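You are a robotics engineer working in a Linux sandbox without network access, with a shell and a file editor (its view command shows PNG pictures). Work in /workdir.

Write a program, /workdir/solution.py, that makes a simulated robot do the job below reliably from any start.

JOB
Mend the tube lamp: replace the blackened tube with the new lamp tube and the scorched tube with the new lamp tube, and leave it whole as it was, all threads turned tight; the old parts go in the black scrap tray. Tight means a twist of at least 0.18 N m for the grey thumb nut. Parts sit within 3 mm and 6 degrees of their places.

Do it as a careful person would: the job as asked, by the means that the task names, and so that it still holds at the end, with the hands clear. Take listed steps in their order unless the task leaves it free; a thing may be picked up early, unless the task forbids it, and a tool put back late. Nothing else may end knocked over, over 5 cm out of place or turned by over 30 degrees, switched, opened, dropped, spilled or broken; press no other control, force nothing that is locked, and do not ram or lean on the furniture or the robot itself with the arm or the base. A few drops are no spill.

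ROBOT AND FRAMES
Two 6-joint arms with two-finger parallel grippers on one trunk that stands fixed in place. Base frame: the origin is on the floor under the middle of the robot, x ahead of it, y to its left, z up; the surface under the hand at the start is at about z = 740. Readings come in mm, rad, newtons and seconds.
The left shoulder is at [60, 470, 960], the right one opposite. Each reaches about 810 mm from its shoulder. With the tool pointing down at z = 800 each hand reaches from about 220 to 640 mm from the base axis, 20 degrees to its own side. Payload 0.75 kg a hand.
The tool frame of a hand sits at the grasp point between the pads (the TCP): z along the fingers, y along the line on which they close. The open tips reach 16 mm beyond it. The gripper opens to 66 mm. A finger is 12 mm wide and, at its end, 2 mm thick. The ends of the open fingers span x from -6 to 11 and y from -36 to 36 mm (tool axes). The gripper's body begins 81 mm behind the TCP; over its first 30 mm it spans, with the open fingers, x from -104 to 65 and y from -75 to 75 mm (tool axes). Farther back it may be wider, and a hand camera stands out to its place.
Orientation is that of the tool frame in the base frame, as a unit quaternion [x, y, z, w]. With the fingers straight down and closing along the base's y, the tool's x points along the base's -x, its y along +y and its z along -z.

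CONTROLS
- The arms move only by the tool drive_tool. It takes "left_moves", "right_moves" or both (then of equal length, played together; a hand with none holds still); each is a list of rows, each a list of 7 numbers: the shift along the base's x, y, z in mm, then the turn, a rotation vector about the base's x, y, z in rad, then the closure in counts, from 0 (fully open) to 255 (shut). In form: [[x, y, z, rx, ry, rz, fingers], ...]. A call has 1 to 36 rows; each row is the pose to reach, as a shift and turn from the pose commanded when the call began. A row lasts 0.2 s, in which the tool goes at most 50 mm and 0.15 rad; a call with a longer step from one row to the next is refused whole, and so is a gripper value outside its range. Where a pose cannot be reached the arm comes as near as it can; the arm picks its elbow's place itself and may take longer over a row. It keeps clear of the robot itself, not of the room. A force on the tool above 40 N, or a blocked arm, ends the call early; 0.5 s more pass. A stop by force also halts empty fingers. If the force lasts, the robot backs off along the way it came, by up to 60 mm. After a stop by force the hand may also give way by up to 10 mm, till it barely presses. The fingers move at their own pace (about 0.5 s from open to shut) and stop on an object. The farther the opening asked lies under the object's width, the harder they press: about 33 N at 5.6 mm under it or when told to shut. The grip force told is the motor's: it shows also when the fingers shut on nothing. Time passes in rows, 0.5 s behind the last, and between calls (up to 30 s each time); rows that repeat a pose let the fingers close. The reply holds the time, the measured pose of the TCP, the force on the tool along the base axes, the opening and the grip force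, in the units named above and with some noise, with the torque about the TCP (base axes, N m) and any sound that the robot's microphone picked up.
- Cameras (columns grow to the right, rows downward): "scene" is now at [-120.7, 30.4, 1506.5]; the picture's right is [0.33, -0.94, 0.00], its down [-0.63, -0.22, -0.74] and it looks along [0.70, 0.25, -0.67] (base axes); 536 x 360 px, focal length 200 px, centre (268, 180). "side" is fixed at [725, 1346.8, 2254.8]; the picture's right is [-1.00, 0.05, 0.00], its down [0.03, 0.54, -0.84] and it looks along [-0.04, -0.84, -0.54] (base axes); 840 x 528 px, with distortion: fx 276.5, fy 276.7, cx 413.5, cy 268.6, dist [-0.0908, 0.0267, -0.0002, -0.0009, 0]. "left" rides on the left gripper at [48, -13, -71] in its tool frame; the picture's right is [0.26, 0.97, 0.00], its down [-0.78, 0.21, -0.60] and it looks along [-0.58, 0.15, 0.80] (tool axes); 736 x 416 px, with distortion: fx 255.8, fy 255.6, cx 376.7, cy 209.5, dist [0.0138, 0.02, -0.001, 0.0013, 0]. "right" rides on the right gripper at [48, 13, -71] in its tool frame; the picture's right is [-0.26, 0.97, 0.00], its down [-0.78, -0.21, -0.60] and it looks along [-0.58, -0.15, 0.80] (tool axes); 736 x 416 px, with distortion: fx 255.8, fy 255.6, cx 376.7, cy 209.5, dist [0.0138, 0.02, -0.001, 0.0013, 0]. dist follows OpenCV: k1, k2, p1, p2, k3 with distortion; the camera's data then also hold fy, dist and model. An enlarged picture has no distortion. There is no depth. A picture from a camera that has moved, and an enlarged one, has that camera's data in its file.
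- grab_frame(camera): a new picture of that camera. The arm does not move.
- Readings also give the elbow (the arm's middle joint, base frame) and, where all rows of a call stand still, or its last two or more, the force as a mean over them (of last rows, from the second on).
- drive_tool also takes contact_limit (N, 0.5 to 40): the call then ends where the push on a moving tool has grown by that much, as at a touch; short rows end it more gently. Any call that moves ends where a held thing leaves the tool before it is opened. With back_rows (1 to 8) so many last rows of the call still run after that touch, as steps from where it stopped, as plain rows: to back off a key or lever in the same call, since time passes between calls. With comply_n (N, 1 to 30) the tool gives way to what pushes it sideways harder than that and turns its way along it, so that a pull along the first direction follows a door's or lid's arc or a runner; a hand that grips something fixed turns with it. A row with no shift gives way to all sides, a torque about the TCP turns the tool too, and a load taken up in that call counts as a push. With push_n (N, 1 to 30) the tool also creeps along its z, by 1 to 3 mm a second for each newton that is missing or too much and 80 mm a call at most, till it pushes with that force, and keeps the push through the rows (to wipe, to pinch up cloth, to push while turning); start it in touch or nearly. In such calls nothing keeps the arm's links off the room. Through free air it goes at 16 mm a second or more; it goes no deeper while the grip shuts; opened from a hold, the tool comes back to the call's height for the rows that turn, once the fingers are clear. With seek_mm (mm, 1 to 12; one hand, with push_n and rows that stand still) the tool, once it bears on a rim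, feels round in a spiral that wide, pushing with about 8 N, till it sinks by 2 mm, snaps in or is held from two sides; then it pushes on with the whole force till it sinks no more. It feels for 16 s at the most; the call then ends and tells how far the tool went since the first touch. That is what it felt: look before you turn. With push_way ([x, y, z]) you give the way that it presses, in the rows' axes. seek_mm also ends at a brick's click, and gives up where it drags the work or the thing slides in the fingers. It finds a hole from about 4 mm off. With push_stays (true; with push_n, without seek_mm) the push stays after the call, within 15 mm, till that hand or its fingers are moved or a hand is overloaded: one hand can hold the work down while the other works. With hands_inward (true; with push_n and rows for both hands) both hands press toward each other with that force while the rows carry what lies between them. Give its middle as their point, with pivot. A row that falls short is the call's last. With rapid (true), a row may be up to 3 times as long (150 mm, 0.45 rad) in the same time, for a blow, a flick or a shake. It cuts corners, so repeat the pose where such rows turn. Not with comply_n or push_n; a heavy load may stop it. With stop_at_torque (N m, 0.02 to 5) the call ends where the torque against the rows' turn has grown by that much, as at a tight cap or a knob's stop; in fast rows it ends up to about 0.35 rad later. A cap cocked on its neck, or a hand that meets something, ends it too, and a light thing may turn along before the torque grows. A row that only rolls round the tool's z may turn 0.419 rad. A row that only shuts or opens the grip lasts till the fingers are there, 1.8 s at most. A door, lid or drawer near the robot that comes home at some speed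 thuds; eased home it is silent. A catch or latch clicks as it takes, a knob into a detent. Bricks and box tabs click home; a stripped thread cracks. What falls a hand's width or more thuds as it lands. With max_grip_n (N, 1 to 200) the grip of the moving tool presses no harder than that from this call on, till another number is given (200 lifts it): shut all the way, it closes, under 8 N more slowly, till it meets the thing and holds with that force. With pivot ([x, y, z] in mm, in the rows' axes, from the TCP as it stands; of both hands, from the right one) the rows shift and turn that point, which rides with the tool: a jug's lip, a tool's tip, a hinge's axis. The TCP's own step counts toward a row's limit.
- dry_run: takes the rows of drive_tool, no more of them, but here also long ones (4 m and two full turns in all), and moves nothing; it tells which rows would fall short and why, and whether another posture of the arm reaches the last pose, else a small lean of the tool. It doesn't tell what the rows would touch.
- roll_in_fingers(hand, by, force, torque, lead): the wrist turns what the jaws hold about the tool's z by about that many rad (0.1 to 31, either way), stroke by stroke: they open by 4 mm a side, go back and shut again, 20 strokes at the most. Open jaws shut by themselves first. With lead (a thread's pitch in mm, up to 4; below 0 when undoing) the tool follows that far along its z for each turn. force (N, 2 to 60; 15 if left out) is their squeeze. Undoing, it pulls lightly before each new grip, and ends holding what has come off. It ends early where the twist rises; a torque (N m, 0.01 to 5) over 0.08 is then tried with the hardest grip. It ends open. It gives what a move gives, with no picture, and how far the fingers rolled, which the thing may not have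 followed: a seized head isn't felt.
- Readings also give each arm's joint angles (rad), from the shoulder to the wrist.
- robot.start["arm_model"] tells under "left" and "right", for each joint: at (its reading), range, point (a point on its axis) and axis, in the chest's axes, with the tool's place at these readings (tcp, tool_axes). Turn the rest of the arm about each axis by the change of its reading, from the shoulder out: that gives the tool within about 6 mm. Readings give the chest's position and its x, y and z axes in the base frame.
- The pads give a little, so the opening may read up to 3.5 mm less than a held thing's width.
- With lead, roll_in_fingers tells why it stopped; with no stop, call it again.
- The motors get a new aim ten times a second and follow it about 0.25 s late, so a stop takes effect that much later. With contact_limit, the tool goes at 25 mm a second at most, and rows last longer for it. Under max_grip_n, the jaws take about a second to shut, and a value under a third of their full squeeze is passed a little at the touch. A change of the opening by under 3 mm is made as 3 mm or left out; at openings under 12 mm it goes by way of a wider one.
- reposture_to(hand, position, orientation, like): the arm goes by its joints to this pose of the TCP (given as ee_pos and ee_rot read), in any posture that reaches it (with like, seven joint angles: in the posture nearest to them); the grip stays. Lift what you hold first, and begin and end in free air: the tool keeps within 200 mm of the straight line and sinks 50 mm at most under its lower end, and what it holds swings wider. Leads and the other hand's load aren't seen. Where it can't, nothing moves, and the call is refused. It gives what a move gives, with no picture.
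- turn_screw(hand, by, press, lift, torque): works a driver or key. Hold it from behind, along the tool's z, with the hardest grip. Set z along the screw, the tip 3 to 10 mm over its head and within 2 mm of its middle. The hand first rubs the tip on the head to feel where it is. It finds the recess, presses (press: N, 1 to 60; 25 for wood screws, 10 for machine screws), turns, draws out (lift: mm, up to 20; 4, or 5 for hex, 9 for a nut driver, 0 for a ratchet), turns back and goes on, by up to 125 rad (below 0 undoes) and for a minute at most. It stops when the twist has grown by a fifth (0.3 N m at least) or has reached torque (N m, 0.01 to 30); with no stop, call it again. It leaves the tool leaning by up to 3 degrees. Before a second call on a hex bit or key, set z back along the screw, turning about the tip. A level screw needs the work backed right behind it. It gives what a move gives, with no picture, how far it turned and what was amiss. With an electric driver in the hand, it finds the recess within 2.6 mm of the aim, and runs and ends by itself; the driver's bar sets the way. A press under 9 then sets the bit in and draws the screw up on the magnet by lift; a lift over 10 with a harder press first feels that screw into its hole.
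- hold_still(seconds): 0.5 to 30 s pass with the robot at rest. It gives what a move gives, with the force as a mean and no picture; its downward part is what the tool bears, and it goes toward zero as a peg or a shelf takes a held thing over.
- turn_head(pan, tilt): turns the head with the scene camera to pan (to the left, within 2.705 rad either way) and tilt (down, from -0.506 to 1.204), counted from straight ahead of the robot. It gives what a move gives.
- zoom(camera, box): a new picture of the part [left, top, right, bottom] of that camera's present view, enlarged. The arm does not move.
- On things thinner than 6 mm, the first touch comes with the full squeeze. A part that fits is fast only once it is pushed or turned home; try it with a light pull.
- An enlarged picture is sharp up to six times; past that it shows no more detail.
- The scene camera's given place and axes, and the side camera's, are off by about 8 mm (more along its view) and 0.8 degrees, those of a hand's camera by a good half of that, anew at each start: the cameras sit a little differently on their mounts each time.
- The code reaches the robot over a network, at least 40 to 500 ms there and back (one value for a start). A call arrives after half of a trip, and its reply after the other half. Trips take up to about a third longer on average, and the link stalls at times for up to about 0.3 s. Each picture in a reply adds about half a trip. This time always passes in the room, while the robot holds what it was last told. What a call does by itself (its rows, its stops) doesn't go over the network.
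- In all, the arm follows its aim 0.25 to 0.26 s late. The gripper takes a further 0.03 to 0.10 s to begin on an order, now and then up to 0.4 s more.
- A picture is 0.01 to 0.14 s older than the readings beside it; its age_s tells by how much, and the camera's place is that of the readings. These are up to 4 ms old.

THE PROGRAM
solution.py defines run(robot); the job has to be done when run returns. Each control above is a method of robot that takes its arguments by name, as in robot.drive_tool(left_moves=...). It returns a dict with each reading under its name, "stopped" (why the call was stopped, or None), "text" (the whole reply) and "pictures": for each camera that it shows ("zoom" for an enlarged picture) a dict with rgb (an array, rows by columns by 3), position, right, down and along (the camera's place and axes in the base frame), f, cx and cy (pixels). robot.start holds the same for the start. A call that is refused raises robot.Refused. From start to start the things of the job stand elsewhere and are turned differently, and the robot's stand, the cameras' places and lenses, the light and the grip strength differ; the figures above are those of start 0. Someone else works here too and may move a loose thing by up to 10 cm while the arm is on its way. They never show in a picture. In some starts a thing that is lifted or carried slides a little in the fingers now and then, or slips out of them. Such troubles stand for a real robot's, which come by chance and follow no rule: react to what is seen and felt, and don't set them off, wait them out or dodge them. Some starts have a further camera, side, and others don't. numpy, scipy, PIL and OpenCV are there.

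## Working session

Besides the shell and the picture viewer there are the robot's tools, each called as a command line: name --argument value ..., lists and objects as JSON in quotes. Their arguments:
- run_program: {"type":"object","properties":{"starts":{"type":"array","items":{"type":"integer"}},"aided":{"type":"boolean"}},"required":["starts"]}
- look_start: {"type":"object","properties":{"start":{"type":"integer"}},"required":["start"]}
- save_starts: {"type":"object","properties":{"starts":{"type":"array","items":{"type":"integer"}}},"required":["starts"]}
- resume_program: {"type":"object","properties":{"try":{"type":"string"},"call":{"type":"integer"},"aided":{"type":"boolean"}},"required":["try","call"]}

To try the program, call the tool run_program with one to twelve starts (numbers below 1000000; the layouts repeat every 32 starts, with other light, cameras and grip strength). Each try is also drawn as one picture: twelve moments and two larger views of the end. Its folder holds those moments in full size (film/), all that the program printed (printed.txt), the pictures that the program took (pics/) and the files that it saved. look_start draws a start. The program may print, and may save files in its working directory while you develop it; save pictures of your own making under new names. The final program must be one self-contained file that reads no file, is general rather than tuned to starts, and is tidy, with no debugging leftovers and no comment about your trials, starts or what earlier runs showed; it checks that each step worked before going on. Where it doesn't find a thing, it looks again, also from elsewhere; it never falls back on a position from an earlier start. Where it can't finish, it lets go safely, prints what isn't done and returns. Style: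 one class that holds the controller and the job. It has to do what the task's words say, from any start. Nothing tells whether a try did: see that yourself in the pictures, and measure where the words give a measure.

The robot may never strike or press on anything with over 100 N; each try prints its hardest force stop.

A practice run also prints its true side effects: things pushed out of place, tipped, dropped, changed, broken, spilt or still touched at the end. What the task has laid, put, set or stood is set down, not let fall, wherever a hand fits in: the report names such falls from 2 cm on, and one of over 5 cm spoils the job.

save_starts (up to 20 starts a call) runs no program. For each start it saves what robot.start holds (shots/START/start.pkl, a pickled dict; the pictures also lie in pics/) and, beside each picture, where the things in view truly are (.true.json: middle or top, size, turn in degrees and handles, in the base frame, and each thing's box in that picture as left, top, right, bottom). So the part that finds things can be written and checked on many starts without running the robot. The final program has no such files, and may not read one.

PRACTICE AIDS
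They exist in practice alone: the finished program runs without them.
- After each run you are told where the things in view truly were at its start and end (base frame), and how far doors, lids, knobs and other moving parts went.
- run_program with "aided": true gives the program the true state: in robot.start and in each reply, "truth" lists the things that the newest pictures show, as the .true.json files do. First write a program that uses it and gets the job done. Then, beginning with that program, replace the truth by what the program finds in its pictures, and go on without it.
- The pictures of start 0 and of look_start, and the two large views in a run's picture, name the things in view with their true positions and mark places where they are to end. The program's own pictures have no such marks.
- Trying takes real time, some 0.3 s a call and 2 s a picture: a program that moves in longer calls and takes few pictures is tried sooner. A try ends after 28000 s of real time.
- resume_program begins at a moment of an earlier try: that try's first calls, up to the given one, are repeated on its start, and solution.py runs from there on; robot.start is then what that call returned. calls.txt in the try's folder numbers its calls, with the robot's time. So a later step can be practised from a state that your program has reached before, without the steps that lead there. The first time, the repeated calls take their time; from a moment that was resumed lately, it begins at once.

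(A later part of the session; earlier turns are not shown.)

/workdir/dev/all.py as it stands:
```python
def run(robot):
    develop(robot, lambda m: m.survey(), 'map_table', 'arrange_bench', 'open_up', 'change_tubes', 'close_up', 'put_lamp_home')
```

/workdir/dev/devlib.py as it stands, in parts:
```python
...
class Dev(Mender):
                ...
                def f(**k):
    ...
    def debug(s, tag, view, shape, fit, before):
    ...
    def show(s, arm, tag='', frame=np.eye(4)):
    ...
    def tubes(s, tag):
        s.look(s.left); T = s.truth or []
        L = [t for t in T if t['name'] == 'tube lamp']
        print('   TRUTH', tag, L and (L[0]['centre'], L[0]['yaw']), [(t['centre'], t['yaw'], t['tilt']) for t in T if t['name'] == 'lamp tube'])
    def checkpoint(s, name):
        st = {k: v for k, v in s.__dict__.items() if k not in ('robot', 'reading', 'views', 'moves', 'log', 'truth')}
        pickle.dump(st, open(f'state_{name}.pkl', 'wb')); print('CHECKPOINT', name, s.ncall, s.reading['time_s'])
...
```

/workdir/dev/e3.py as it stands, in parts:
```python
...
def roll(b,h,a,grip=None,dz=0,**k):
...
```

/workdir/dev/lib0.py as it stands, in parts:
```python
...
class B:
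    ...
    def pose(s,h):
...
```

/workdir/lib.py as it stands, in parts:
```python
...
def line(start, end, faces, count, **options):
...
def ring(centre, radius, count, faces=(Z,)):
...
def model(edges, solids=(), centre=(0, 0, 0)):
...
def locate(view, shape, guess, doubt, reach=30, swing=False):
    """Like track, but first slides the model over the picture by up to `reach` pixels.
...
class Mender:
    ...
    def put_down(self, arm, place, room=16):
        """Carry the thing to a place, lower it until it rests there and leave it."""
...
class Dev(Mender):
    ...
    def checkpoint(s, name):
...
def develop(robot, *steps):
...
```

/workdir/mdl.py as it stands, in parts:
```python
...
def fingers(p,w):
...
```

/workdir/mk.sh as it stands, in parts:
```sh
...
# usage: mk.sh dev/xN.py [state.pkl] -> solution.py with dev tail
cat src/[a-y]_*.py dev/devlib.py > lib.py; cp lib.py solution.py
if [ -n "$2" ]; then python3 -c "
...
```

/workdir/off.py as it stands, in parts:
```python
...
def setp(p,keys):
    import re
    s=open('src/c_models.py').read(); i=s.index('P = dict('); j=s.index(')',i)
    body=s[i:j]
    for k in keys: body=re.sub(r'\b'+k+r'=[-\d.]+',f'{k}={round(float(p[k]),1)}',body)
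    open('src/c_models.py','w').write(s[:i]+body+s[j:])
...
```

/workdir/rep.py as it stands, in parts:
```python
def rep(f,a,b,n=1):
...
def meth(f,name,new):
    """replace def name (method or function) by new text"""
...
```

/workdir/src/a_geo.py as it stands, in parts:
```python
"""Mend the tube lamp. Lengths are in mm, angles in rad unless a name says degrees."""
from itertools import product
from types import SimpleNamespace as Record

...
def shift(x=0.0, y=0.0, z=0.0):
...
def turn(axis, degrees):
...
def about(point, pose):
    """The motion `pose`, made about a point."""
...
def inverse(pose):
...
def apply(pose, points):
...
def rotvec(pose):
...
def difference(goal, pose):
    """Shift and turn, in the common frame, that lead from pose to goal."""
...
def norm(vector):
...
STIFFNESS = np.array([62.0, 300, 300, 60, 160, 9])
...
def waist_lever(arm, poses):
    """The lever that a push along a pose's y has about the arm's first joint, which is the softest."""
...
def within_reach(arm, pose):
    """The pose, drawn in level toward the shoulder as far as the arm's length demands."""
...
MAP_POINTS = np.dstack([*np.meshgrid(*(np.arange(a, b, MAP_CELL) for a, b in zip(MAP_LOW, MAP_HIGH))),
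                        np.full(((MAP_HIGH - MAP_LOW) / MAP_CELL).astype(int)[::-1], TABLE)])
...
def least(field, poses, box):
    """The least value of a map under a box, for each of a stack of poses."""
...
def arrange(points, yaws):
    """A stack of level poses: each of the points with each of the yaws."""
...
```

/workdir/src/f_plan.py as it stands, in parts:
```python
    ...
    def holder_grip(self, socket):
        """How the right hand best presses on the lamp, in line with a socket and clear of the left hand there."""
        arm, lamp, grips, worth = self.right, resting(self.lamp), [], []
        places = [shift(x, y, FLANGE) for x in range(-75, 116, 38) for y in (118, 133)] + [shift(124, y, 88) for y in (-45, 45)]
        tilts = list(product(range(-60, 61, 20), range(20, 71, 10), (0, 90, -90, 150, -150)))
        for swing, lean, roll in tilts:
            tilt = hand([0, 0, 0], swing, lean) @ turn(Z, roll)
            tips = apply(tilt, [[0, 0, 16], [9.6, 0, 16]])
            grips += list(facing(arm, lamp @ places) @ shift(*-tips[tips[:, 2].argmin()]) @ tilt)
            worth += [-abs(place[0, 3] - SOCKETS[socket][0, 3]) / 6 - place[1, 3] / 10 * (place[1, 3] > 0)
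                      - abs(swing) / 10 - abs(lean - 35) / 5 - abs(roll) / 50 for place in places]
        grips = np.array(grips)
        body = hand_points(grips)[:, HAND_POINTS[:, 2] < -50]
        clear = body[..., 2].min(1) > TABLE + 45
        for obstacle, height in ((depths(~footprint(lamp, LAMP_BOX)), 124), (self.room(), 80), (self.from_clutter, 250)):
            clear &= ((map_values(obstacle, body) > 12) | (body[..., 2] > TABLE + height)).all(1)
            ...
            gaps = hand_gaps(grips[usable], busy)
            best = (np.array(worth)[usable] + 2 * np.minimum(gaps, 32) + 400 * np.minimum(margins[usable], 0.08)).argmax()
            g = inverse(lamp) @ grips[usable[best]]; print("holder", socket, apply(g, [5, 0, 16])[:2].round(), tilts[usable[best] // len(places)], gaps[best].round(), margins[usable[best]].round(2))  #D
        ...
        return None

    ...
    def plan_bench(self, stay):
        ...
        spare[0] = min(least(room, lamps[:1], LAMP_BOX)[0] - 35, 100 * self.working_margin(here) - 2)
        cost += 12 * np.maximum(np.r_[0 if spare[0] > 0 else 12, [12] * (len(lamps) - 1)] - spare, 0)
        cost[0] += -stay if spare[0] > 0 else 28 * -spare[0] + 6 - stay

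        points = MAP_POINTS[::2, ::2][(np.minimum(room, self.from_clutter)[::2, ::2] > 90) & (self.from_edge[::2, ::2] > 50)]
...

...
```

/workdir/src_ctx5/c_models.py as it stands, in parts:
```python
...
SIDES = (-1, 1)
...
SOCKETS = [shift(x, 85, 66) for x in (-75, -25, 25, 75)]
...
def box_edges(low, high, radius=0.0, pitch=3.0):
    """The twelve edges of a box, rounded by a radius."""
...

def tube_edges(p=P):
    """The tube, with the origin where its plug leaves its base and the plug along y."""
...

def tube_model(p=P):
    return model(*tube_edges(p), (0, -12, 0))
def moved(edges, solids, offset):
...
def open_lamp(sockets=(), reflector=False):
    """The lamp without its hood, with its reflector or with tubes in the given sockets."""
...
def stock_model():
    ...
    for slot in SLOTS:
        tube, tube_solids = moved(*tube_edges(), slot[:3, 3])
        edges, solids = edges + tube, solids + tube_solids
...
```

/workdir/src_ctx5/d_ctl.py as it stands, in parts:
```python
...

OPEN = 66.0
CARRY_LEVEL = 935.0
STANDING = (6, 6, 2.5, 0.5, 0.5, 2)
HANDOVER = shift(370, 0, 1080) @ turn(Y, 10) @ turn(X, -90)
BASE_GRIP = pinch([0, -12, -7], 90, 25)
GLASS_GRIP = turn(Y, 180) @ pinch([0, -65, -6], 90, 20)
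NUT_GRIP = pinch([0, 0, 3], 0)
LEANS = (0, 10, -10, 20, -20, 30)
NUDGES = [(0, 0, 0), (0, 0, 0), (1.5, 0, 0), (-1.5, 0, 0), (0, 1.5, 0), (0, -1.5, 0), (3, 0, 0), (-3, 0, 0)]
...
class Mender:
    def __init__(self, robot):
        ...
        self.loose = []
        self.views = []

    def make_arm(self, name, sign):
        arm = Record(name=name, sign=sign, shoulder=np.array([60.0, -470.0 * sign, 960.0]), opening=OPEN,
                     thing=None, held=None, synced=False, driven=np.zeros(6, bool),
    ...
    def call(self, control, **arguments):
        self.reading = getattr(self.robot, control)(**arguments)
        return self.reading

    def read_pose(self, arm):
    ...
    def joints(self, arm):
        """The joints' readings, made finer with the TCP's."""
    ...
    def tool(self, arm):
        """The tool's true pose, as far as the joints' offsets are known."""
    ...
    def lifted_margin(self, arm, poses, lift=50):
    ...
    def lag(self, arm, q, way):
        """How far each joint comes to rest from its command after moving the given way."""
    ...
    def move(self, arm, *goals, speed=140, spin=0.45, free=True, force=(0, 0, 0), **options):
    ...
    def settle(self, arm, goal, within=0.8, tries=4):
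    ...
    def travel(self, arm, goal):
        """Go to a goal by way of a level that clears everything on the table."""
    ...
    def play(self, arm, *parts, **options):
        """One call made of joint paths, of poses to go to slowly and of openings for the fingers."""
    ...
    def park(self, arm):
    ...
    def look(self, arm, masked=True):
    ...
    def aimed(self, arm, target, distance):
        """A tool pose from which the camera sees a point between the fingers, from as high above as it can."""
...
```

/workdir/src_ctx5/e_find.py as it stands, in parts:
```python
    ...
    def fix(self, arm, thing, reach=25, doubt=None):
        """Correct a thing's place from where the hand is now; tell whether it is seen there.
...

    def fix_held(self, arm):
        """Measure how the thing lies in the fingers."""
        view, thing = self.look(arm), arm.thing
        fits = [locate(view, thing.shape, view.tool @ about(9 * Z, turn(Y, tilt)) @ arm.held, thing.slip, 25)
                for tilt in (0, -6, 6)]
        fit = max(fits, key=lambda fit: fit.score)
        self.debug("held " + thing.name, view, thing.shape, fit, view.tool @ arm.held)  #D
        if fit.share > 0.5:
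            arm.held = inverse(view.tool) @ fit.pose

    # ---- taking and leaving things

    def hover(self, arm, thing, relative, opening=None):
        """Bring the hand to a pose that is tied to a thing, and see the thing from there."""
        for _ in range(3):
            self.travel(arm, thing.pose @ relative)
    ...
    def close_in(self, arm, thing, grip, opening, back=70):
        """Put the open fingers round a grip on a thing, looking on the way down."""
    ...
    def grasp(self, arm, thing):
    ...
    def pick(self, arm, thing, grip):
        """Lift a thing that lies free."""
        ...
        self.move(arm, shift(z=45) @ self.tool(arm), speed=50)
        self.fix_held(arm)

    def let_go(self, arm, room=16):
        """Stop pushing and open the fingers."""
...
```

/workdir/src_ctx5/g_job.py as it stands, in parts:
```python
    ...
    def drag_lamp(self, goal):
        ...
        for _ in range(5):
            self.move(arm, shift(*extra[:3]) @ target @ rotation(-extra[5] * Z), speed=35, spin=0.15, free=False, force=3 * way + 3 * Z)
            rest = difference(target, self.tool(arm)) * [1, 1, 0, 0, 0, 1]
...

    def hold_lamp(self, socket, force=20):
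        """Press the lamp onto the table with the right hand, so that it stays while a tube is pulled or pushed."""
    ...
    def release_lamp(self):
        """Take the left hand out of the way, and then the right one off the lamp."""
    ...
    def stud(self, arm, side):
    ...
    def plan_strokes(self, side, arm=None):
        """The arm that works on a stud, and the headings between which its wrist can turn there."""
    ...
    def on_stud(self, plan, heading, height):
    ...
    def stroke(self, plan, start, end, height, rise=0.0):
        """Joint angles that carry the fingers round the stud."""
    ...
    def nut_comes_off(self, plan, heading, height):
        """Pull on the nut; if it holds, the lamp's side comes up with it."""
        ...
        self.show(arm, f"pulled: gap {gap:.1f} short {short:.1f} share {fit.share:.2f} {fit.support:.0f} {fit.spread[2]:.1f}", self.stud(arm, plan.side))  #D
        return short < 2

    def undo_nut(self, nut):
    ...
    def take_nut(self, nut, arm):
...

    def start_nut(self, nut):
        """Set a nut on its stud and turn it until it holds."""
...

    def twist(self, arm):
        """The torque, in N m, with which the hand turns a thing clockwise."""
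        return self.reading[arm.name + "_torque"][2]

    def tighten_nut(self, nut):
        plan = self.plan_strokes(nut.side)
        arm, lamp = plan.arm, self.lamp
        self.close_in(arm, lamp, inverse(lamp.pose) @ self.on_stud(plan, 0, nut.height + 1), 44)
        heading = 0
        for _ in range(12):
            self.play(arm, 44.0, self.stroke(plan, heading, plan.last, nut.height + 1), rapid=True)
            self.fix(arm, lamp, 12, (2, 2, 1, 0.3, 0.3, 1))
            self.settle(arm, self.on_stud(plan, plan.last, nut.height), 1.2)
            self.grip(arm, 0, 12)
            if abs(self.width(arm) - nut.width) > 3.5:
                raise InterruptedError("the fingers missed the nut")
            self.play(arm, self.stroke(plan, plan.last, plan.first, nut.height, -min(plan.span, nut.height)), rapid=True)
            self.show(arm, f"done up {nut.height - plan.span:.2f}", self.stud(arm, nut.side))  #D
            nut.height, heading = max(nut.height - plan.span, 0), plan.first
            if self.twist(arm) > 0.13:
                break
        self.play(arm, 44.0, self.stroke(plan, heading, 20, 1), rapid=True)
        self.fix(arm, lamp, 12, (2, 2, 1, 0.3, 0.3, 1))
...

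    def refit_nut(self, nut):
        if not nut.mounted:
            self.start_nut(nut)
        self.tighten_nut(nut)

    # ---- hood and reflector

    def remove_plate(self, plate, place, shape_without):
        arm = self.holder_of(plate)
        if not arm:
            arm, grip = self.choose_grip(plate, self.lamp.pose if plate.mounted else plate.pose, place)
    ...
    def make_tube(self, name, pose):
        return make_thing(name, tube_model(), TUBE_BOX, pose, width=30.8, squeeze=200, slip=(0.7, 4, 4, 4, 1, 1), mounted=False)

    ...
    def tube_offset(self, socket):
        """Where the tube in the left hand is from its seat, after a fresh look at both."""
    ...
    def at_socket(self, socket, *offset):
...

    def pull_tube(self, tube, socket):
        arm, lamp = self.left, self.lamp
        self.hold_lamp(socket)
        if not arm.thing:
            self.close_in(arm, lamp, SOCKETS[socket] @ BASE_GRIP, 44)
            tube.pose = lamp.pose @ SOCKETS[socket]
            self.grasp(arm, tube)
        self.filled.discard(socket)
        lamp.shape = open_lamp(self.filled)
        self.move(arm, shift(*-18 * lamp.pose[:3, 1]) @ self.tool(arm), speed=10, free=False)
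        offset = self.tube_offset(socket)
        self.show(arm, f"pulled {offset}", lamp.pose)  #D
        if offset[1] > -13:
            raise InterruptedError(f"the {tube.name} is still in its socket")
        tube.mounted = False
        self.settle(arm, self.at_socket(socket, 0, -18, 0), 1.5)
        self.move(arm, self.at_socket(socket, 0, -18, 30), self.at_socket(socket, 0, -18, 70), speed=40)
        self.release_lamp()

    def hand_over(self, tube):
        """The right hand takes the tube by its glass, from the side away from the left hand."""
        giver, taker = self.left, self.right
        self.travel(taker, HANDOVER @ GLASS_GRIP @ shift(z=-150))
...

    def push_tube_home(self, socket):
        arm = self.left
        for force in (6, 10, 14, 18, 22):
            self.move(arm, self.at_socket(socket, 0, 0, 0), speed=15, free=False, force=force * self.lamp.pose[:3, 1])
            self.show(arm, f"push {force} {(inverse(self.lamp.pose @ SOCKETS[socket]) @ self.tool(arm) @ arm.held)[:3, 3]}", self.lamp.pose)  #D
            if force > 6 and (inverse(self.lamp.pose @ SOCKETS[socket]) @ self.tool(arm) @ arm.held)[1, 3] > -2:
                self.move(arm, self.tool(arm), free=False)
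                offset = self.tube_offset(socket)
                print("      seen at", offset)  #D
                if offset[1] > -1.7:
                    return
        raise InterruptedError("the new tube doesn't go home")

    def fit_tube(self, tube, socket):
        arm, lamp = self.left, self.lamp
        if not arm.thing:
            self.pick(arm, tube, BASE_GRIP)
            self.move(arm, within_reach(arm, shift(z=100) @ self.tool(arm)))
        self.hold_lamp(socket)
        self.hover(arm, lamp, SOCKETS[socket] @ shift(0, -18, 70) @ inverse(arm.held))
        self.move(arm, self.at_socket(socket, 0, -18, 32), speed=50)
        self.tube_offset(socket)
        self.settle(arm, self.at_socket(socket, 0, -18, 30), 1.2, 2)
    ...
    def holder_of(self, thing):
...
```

View /workdir/v/a.png

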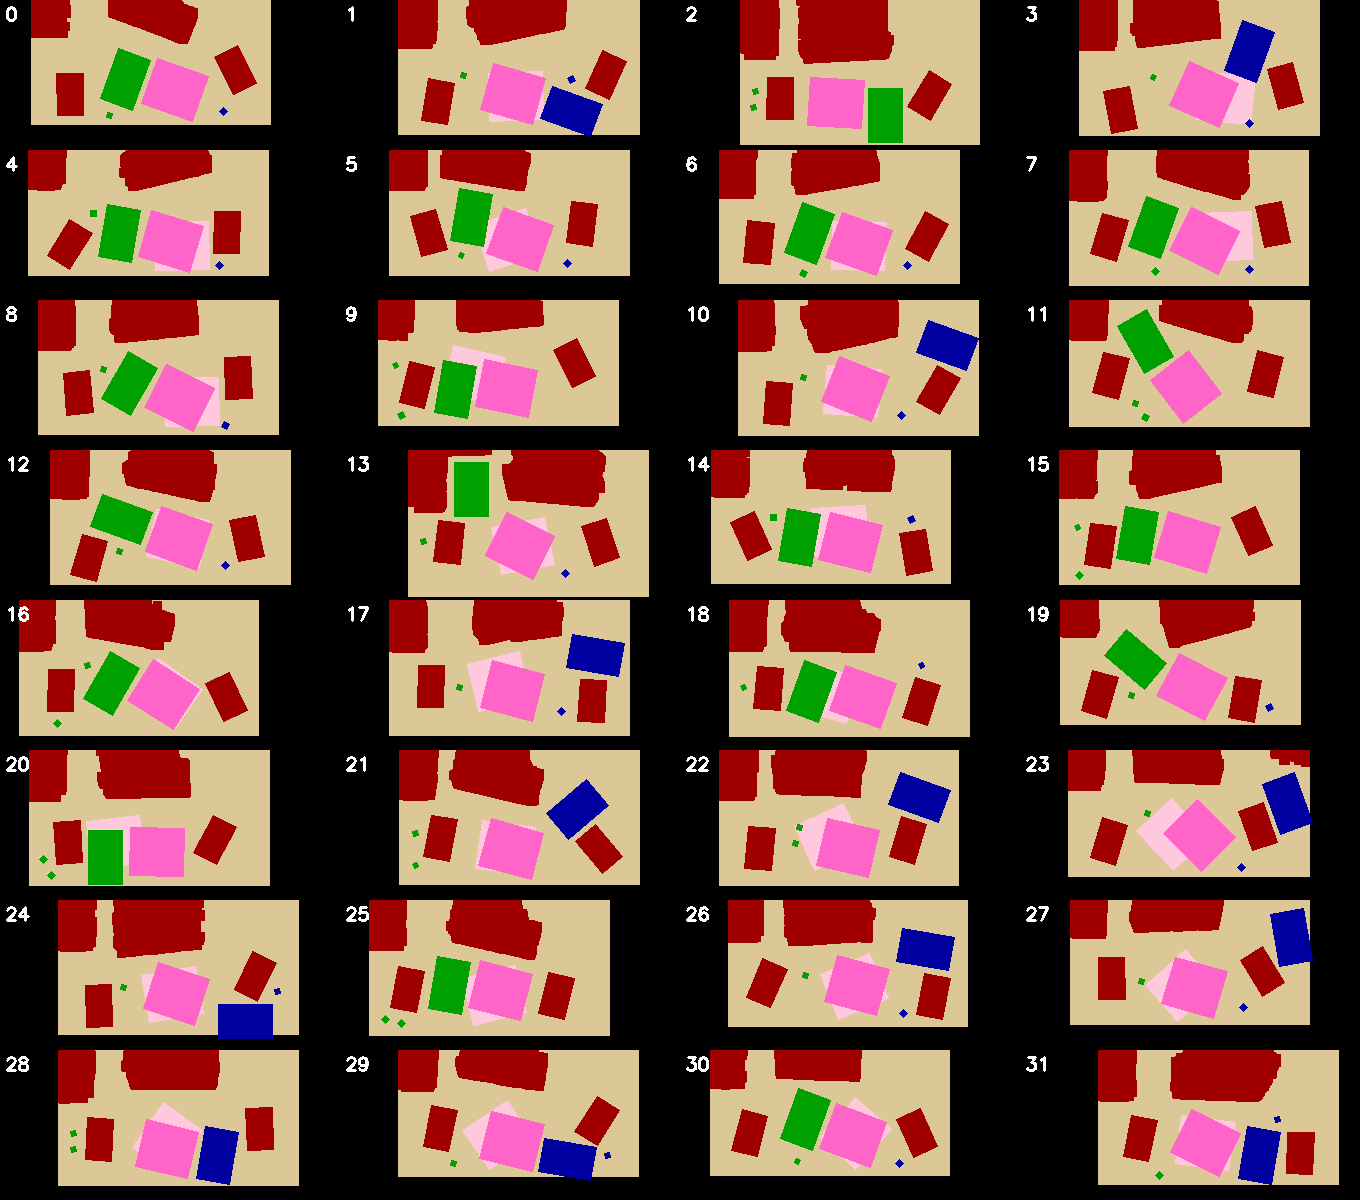

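```bash
cd /workdir && python3 - <<'E'
from rep import *
rep('src/f_plan.py','''-abs(place[0, 3] - SOCKETS[socket][0, 3]) / 6 - place[1, 3] / 10 * (place[1, 3] > 0)''','''-abs(place[0, 3] - SOCKETS[socket][0, 3]) / 4 - abs(place[1, 3] - 100) / 20''')
rep('src/f_plan.py','2 * np.minimum(gaps, 32)','2 * np.minimum(gaps, 30)')
rep('src/f_plan.py','''        cost += 12 * np.maximum(np.r_[0 if spare[0] > 0 else 12, [12] * (len(lamps) - 1)] - spare, 0)
        cost[0] += -stay if spare[0] > 0 else 28 * -spare[0] + 6 - stay
''','''        cost[1:] += 12 * np.maximum(12 - spare[1:], 0)
        cost[0] += (150 - 40 * spare[0]) * (spare[0] < 0) - stay
''')
# models
meth('src/c_models.py','tube_edges','''
def tube_edges(p=P, with_plug=False):
    """The tube, with the origin where its plug leaves its base and the plug along y."""
    g = Record(**p)
    base, plug = ([-g.bw, -g.bl, -g.bh], [g.bw, 0, g.bh]), ([-g.pw, 0, -g.ph], [g.pw, g.pl, g.ph])
    edges = box_edges(*base, radius=g.br, pitch=2.7) + box_edges(*plug, pitch=2.7) * with_plug
    for s in SIDES:
        edges += [line([s * g.gx, -g.bl - 2, 0], [s * g.gx, 5 - g.gl, 0], [0 * Z], 24, radius=t * g.gr, kind="outline") for t in SIDES]
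        edges.append(line([s * g.gx - 3, 3 - g.gl, 0], [s * g.gx + 3, 3 - g.gl, 0], [-Y], 3, radius=3, kind="outline"))
    glass = [([s * g.gx - 4.6, 2 - g.gl, -4.6], [s * g.gx + 4.6, -g.bl, 4.6]) for s in SIDES]
    return edges, [base, plug, *glass]
''')
meth('src/c_models.py','tube_model','''
def tube_model(with_plug=True):
    return model(*tube_edges(with_plug=with_plug), (0, -12, 0))
''')
rep('src/c_models.py','moved(*tube_edges(), slot[:3, 3])','moved(*tube_edges(with_plug=True), slot[:3, 3])')
# ctl
rep('src/d_ctl.py','''        self.views = []

    def make_arm''','''        self.views = []
        self.replies = ""

    def make_arm''')
rep('src/d_ctl.py','''        self.reading = getattr(self.robot, control)(**arguments)
''','''        self.reading = getattr(self.robot, control)(**arguments)
        self.replies += self.reading["text"]
''')
meth('src/d_ctl.py','press','''
    def twist(self, arm):
        """The torque, in N m, that holds the wrist back from where it was told to roll."""
        q = self.joints(arm)
        return (STIFFNESS * arm.way * (arm.command + self.lag(arm, q, arm.way) - q))[5]
''')
meth('src/e_find.py','fix_held','''
    def fix_held(self, arm):
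        """Measure how the thing lies in the fingers. A larger slip is believed only where it fits clearly better."""
        view, thing = self.look(arm), arm.thing
        guess = view.tool @ arm.held
        fit = locate(view, thing.shape, guess, np.minimum(thing.slip, (2, 2, 1, 0.6, 0.6, 0.6)), 10)
        slipped = max((locate(view, thing.shape, view.tool @ about(9 * Z, turn(Y, tilt)) @ arm.held, thing.slip, 25)
                       for tilt in (0, -6, 6)), key=lambda fit: fit.score)
        if slipped.score > fit.score + 1: print(f"      loose {slipped.score:.1f} {slipped.share:.2f} tight {fit.score:.1f} {fit.share:.2f}")  #D
        if slipped.score > fit.score + 4:
            fit = slipped
        self.debug("held " + thing.name, view, thing.shape, fit, guess)  #D
        if fit.share > 0.5:
            arm.held = inverse(view.tool) @ fit.pose
''')
rep('src/g_job.py','force=3 * way + 3 * Z)','force=3 * way + 6 * Z)')
meth('src/g_job.py','hold_lamp','''
    def hold_lamp(self, socket, brace):
        """Press the lamp onto the table with the right hand, and brace it by so many N toward its rear."""
        arm, lamp = self.right, self.lamp
        self.hover(arm, lamp, inverse(lamp.pose) @ self.aimed(arm, apply(lamp.pose, [70, 50, 95]), 230), 44)
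        grip = self.holder_grip(socket)
        if grip is None:
            return self.park(arm)
        self.travel(arm, shift(z=45) @ lamp.pose @ grip)
        self.fix(arm, lamp, 12, (3, 3, 2, 0.4, 0.4, 1))
        self.grip(arm, 0, 200)
        self.move(arm, shift(z=8) @ lamp.pose @ grip, speed=50)
        self.settle(arm, shift(z=8) @ lamp.pose @ grip, 1.2, 2)
        self.move(arm, shift(z=-3) @ lamp.pose @ grip, speed=20, free=False)
        for force in (-23 * Z, -23 * Z + brace * lamp.pose[:3, 1]):
            self.move(arm, self.tool(arm), free=False, force=force)
        self.show(arm, "holding", lamp.pose @ shift(*grip[:3, 3]))  #D
        if norm(difference(self.tool(arm), lamp.pose @ grip)[:3]) > 14:
            raise InterruptedError("the right hand slid off the lamp")
''')
# nuts
rep('src/g_job.py','''        return short < 2
''','''        return gap > 4.5 if fit.share > 0.7 and fit.spread[2] < 1.5 else short < 1.5
''')
meth('src/g_job.py','start_nut','''
    def find_stud(self, plan, nudges):
        """Set the nut down here and there on the stud's end; tell whether it has sunk over it."""
        arm = plan.arm
        for nudge in nudges:
            self.settle(arm, shift(*nudge) @ self.on_stud(plan, plan.last, 14.5), 0.5, 3)
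            self.show(arm, "over stud", self.on_stud(plan, plan.last, 0))  #D
            self.move(arm, shift(*nudge) @ self.on_stud(plan, plan.last, 4.5), speed=12, free=False)
            self.show(arm, "on stud", self.on_stud(plan, plan.last, 0))  #D
            if self.tool(arm)[2, 3] < self.on_stud(plan, plan.last, 8.8)[2, 3]:
                return True
        return False

    def start_nut(self, nut):
        """Set a nut on its stud and turn it until it holds."""
        plan = self.plan_strokes(nut.side, self.holder_of(nut))
        arm, lamp = plan.arm, self.lamp
        self.take_nut(nut, arm)
        self.hover(arm, lamp, inverse(lamp.pose) @ self.on_stud(plan, 0, 45))
        for radius, count in ((1.3, 6), (2.4, 10), (1.3, 6)):
            self.move(arm, self.on_stud(plan, 0, 18), speed=50)
            self.fix_held(arm)
            self.fix(arm, lamp, 12, (3, 3, 2, 0.4, 0.4, 1))
            plan.grip = shift(*-(NUT_GRIP @ arm.held)[:3, 3]) @ NUT_GRIP
            self.play(arm, self.stroke(plan, 0, plan.last, 17), rapid=True)
            heading = plan.last
            if self.find_stud(plan, [0 * X, *ring(0, radius, count)["points"]]):
                self.play(arm, self.stroke(plan, plan.last, plan.first, 4, -plan.span), rapid=True)
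                self.show(arm, "started", self.on_stud(plan, plan.first, 0))  #D
                heading = plan.first
                if not self.nut_comes_off(plan, heading, 5.5):
                    self.move(arm, self.on_stud(plan, heading, 5.5), speed=30, free=False)
                    nut.mounted, nut.height = True, 5.5
                    self.loose = [thing for thing in self.loose if thing is not nut]
                    return self.leave_nut(arm)
            self.move(arm, self.on_stud(plan, heading, 18), speed=30)
        raise InterruptedError("the nut doesn't take the thread")

    def leave_nut(self, arm):
        self.let_go(arm, 20)
        self.move(arm, shift(z=45) @ self.tool(arm), speed=60, free=False)
''')
meth('src/g_job.py','twist','''
    def run_nut_down(self, nut):
        """Turn a nut down its stud with a light grip, which slips before the thread can suffer."""
        plan = self.plan_strokes(nut.side)
        arm, lamp, heading = plan.arm, self.lamp, 0
        self.close_in(arm, lamp, inverse(lamp.pose) @ self.on_stud(plan, 0, nut.height + 1), 44)
        for _ in range(int(nut.height / plan.span) + 2):
            self.play(arm, 44.0, self.stroke(plan, heading, plan.last, nut.height + 1), rapid=True)
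            self.fix(arm, lamp, 12, (2, 2, 1, 0.3, 0.3, 1))
            self.settle(arm, self.on_stud(plan, plan.last, nut.height), 1.2)
            if abs(self.grip(arm, 0, 12) - nut.width) > 3.5:
                raise InterruptedError("the fingers missed the nut")
            top, nut.height, heading = nut.height, max(nut.height - plan.span, 0), plan.first
            try:
                self.play(arm, self.stroke(plan, plan.last, plan.first, top, nut.height - top), rapid=True)
            except InterruptedError:
                break
            self.show(arm, f"done up {top - plan.span:.2f} twist {self.twist(arm):.2f}", self.stud(arm, nut.side))  #D
            if self.twist(arm) > 0.11:
                break
        self.leave_nut(arm)
''')
meth('src/g_job.py','tighten_nut','''
    def tighten_nut(self, nut):
        """Turn a nut on in small steps with the full grip; tell whether it has got tight."""
        plan = self.plan_strokes(nut.side)
        arm, lamp, heading = plan.arm, self.lamp, 10.0
        self.close_in(arm, lamp, inverse(lamp.pose) @ self.on_stud(plan, 15, 0.5), 44)
        self.move(arm, self.on_stud(plan, heading, 0.5))
        idle, twist = max(self.twist(arm), 0), 0
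        if abs(self.grip(arm, 0, 200) - nut.width) > 3.5:
            raise InterruptedError("the fingers missed the nut")
        while twist < TIGHT and heading > -25:
            heading -= 1.4 if twist < 0.08 else 0.5
            self.move(arm, self.on_stud(plan, heading, 0.5), free=False)
            twist = self.twist(arm) - idle
            self.show(arm, f"tighten {heading:.1f} twist {twist:.2f} idle {idle:.2f}", self.stud(arm, nut.side))  #D
        self.leave_nut(arm)
        return twist >= TIGHT
''')
meth('src/g_job.py','refit_nut','''
    def refit_nut(self, nut):
        if not nut.mounted:
            self.start_nut(nut)
        for _ in range(4):
            self.run_nut_down(nut)
            if self.tighten_nut(nut):
                return self.park(self.plan_strokes(nut.side).arm)
        raise InterruptedError("the nut doesn't get tight")
''')
rep('src/d_ctl.py','OPEN = 66.0\n','OPEN = 66.0\nTIGHT = 0.28\n')
# tubes
rep('src/g_job.py','''        self.fix_held(arm)
        self.fix(arm, self.lamp, 15, (4, 4, 2, 0.5, 0.5, 1.5))
''','''        arm.thing.shape = tube_model(with_plug=False)
        self.fix_held(arm)
        arm.thing.shape = tube_model()
        self.fix(arm, self.lamp, 15, (4, 4, 2, 0.5, 0.5, 1.5))
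''')
meth('src/g_job.py','pull_tube','''
    def pull_tube(self, tube, socket):
        """Draw a tube out of its socket; the right hand goes on holding the lamp."""
        arm, lamp = self.left, self.lamp
        self.hold_lamp(socket, 6)
        self.close_in(arm, lamp, SOCKETS[socket] @ BASE_GRIP, 44)
        self.filled.discard(socket)
        lamp.shape = open_lamp(self.filled)
        tube.pose = lamp.pose @ SOCKETS[socket] @ tube.droop
        self.grasp(arm, tube)
        self.move(arm, shift(*-18 * lamp.pose[:3, 1]) @ self.tool(arm), speed=10, free=False, force=-5 * Z)
        offset = self.tube_offset(socket)
        self.show(arm, f"pulled {offset}", lamp.pose)  #D
        self.tubes("pulled")  #D
        if offset[1] > -13:
            self.move(arm, self.tool(arm), free=False)
            raise InterruptedError(f"the {tube.name} is still in its socket")
        tube.mounted = False
        self.settle(arm, self.at_socket(socket, 0, -18, 0), 1.5)
        self.move(arm, self.at_socket(socket, 0, -18, 30), self.at_socket(socket, 0, -18, 70), speed=40)
        self.release_lamp()
''')
rep('src/g_job.py','''"""Draw a tube out of its socket; the right hand goes on holding the lamp."""''','''"""Draw a tube out of its socket and lift it out of the lamp."""''')
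rep('src/g_job.py','slip=(0.7, 4, 4, 4, 1, 1), mounted=False)','slip=(0.7, 4, 4, 4, 1, 1), droop=shift())')
meth('src/g_job.py','push_tube_home','''
    def push_tube_home(self, socket):
        """Push harder and harder, rocking the tube a little, till it is heard to snap in."""
        arm, seat = self.left, self.lamp.pose @ SOCKETS[socket]
        self.replies = ""
        for force in np.linspace(5, min(6800 / (waist_lever(arm, seat) + 1), 22), 7):
            for tilts in ([0], [2.5, -2.5, 0]):
                goals = [seat @ turn(X, tilt) @ inverse(arm.held) for tilt in tilts]
                self.move(arm, *goals, speed=15, free=False, force=force * seat[:3, 1])
                T = inverse(seat) @ self.tool(arm) @ arm.held; self.show(arm, f"push {force:.0f} {T[:3, 3]} {np.degrees(rotvec(T))}", self.lamp.pose)  #D
                if "snap" in self.replies:
                    return

    def tube_is_seated(self, socket):
        """A tube that hasn't latched creeps out of its socket and droops."""
        view = self.look(self.left)
        seat = locate(view, self.lamp.shape, self.lamp.pose, (4, 4, 2, 0.5, 0.5, 1.5), 15).pose @ SOCKETS[socket]
        fits = [locate(view, tube_model(with_plug=False), seat @ pose, (1, 2, 0.7, 1.5, 0.5, 1), 8) for pose in (shift(), DROOP)]
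        offset = inverse(seat) @ max(fits, key=lambda fit: fit.score).pose
        print("   seated?", offset[:3, 3], np.degrees(rotvec(offset)), [round(f.score) for f in fits], "snap" in self.replies)  #D
        return offset[1, 3] > -1.1 and rotvec(offset)[0] < 0.03
''')
meth('src/g_job.py','fit_tube','''
    def enter_socket(self, socket):
        arm = self.left
        self.hover(arm, self.lamp, SOCKETS[socket] @ shift(0, -18, 70) @ inverse(arm.held))
        self.move(arm, self.at_socket(socket, 0, -18, 32), speed=50)
        self.tube_offset(socket)
        self.settle(arm, self.at_socket(socket, 0, -18, 30), 1.2, 2)
        for x, z, _ in NUDGES:
            self.move(arm, self.at_socket(socket, x, -18, z), speed=25)
            self.tube_offset(socket)
            self.settle(arm, self.at_socket(socket, x, -16, z), 0.6)
            self.move(arm, self.at_socket(socket, x, -7, z), speed=10, free=False)
            offset = self.tube_offset(socket)
            self.show(arm, f"entered {offset}", self.lamp.pose)  #D
            if offset[1] > -10.8:
                return
        self.move(arm, self.at_socket(socket, 0, -18, 0), speed=25)
        raise InterruptedError("the new tube doesn't enter its socket")

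    def fit_tube(self, tube, socket):
        arm, lamp = self.left, self.lamp
        if tube.mounted and "snap" not in self.replies:
            self.pull_tube(tube, socket)
        if not tube.mounted:
            if not arm.thing:
                self.pick(arm, tube, BASE_GRIP)
                self.move(arm, within_reach(arm, shift(z=100) @ self.tool(arm)))
            self.hold_lamp(socket, -6)
            self.enter_socket(socket)
            tube.mounted, tube.droop = True, DROOP
            self.loose = [thing for thing in self.loose if thing is not tube]
            self.push_tube_home(socket)
            self.move(arm, self.tool(arm), free=False)
            self.let_go(arm, 13)
            self.move(arm, shift(z=25) @ self.tool(arm), speed=50)
            self.tubes("let go")  #D
            seated = self.tube_is_seated(socket) or "snap" in self.replies
            self.move(arm, shift(z=35) @ self.tool(arm), speed=50)
            self.release_lamp()
            if not seated:
                raise InterruptedError("the new tube doesn't latch")
        self.filled.add(socket)
        lamp.shape = open_lamp(self.filled)
''')
rep('src/d_ctl.py','NUT_GRIP = ','DROOP = shift(y=-3) @ turn(X, 3.5)\nNUT_GRIP = ')
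rep('dev/devlib.py','''        s.look(s.left); T = s.truth or []
''','''        if s.truth is None: return
        s.look(s.left); T = s.truth or []
''')
rep('dev/devlib.py',"('robot', 'reading', 'views', 'moves', 'log', 'truth')","('robot', 'reading', 'views', 'moves', 'log', 'truth', 'replies')")
E
./mk.sh dev/all.py && timeout 500 ./py t20.py 0 2 6 9 18 20 25 28
```

```text
0 0 417,84,-110 > 417,84,-110 lev 244 gap 29 sp 23 |0[35.118](20,40,0)37.00.33|2[75.117](60,60,0)34.00.21|3[76.132](60,70,0)33.00.14 2/1s
2 0 349,171,-94 > 349,171,-94 lev 279 gap 21 sp 4 |0[74.120](0,40,0)54.00.28|2[111.133](40,40,0)30.00.22|3[113.133](40,70,0)21.00.24 2/1s
6 1 384,55,-92 > 397,62,-110 lev 270 gap 29 sp 21 |0[-1.130](40,40,150)34.00.23|2[75.117](60,60,0)34.00.33|3[76.132](60,70,0)33.00.25 6/1s
9 1 491,285,-104 > 424,122,-102 lev 267 gap 29 sp 4 |0[36.119](20,40,0)33.00.08|2[76.138](40,60,90)35.00.16|3[114.123](40,70,90)29.00.26 7/1s
18 3 402,223,-106 > 381,44,-110 lev 291 gap 29 sp 14 |0[-1.130](40,40,150)34.00.33|2[75.117](60,60,0)34.00.39|3[114.138](40,60,90)31.00.34 40/1s
20 1 404,365,-83 > 357,162,-91 lev 302 gap 30 sp 6 |0[74.120](0,40,0)49.00.3|2[77.138](40,50,-90)30.00.1|3[113.133](40,70,0)19.00.25 5/1s
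25 1 388,167,-77 > 411,154,-105 lev 217 gap 29 sp 7 |0[35.117](0,40,150)28.00.16|2[116.138](20,40,-90)34.00.32|3[114.138](40,60,90)30.00.29 4/1s
28 1 435,83,-35 > 368,120,-103 lev 272 gap 29 sp 15 |0[35.118](20,40,0)36.00.34|2[75.117](60,60,0)32.00.17|3[76.132](60,70,0)32.00.1 7/1s
```

```bash
cd /workdir && python3 - <<'E'
from rep import *
rep('src/g_job.py','''        self.move(arm, shift(*-18 * lamp.pose[:3, 1]) @ self.tool(arm), speed=10, free=False, force=-5 * Z)
        offset = self.tube_offset(socket)
        self.show(arm, f"pulled {offset}", lamp.pose)  #D
        self.tubes("pulled")  #D
        if offset[1] > -13:
            self.move(arm, self.tool(arm), free=False)
            raise InterruptedError(f"the {tube.name} is still in its socket")
        tube.mounted = False
        self.settle(arm, self.at_socket(socket, 0, -18, 0), 1.5)
''','''        self.move(arm, shift(*-18 * lamp.pose[:3, 1]) @ self.tool(arm), speed=10, free=False, force=-5 * Z)
        offset = self.tube_offset(socket)
        self.show(arm, f"pulled {offset}", lamp.pose)  #D
        self.tubes("pulled")  #D
        if offset[1] > -4:
            self.move(arm, self.tool(arm), free=False)
            raise InterruptedError(f"the {tube.name} is still in its socket")
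        tube.mounted = False
        self.settle(arm, self.at_socket(socket, 0, -18, 0), 1.5)
''')
s=open('src/g_job.py').read()
s+='''
    def give_up(self):
        """Lay down what the hands carry and take them clear."""
        for step in (self.stand_back, *[partial(self.lay_aside, arm) for arm in self.arms]):
            try:
                step()
            except (RuntimeError, InterruptedError) as trouble:
                print("While letting go:", trouble)

    def lay_aside(self, arm):
        if arm.thing:
            self.put_down(arm, self.bare_place(arm))
        self.park(arm)

    def mend(self):
        steps = [(self.survey, "find the lamp"), (self.map_table, "find the trays"), (self.arrange_bench, "make room"),
                 (self.open_up, "open the lamp"), (self.change_tubes, "change the tubes"),
                 (self.close_up, "close the lamp"), (self.put_lamp_home, "put the lamp back in its place")]
        for k, (step, _) in enumerate(steps):
            try:
                step()
                self.checkpoint(step.__name__)  #D
            except (RuntimeError, InterruptedError) as trouble:
                traceback.print_exc(file=sys.stdout)  #D
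                print(f"Stopped because {trouble}. Not done: {'; '.join(words for _, words in steps[k:])}.")
                return self.give_up()
        print("The lamp is mended.")
'''
open('src/g_job.py','w').write(s)
rep('src/a_geo.py','from itertools import product\n','from functools import partial\nfrom itertools import product\n')
rep('src/d_ctl.py','''        self.reading = getattr(self.robot, control)(**arguments)
''','''        try:
            self.reading = getattr(self.robot, control)(**arguments)
        except self.robot.Refused as refusal:
            raise InterruptedError(f"the robot refused {control} ({refusal})") from refusal
''')
s=open('src/f_plan.py').read()
s+='''
    def bare_place(self, arm):
        """A spot of the table where the hand can leave whatever it carries."""
        thing = arm.thing
        room = np.min([self.room(self.lamp), self.from_edge, self.from_clutter - 40], 0)
        places = arrange(MAP_POINTS[::4, ::4].reshape(-1, 3) - thing.box[0][2] * Z, range(0, 360, 20))
        places = places @ turn(Y, 180 * (arm.held[2, 2] > 0))
        reach = 150 * self.lifted_margin(arm, places @ inverse(arm.held))
        return places[np.minimum(least(room, places, thing.box), reach).argmax()]
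'''
open('src/f_plan.py','w').write(s)
open('dev/all.py','w').write("def run(robot):\n    develop(robot, lambda m: m.mend())\n")
E
./mk.sh dev/all.py
```

```text
(no output)
```

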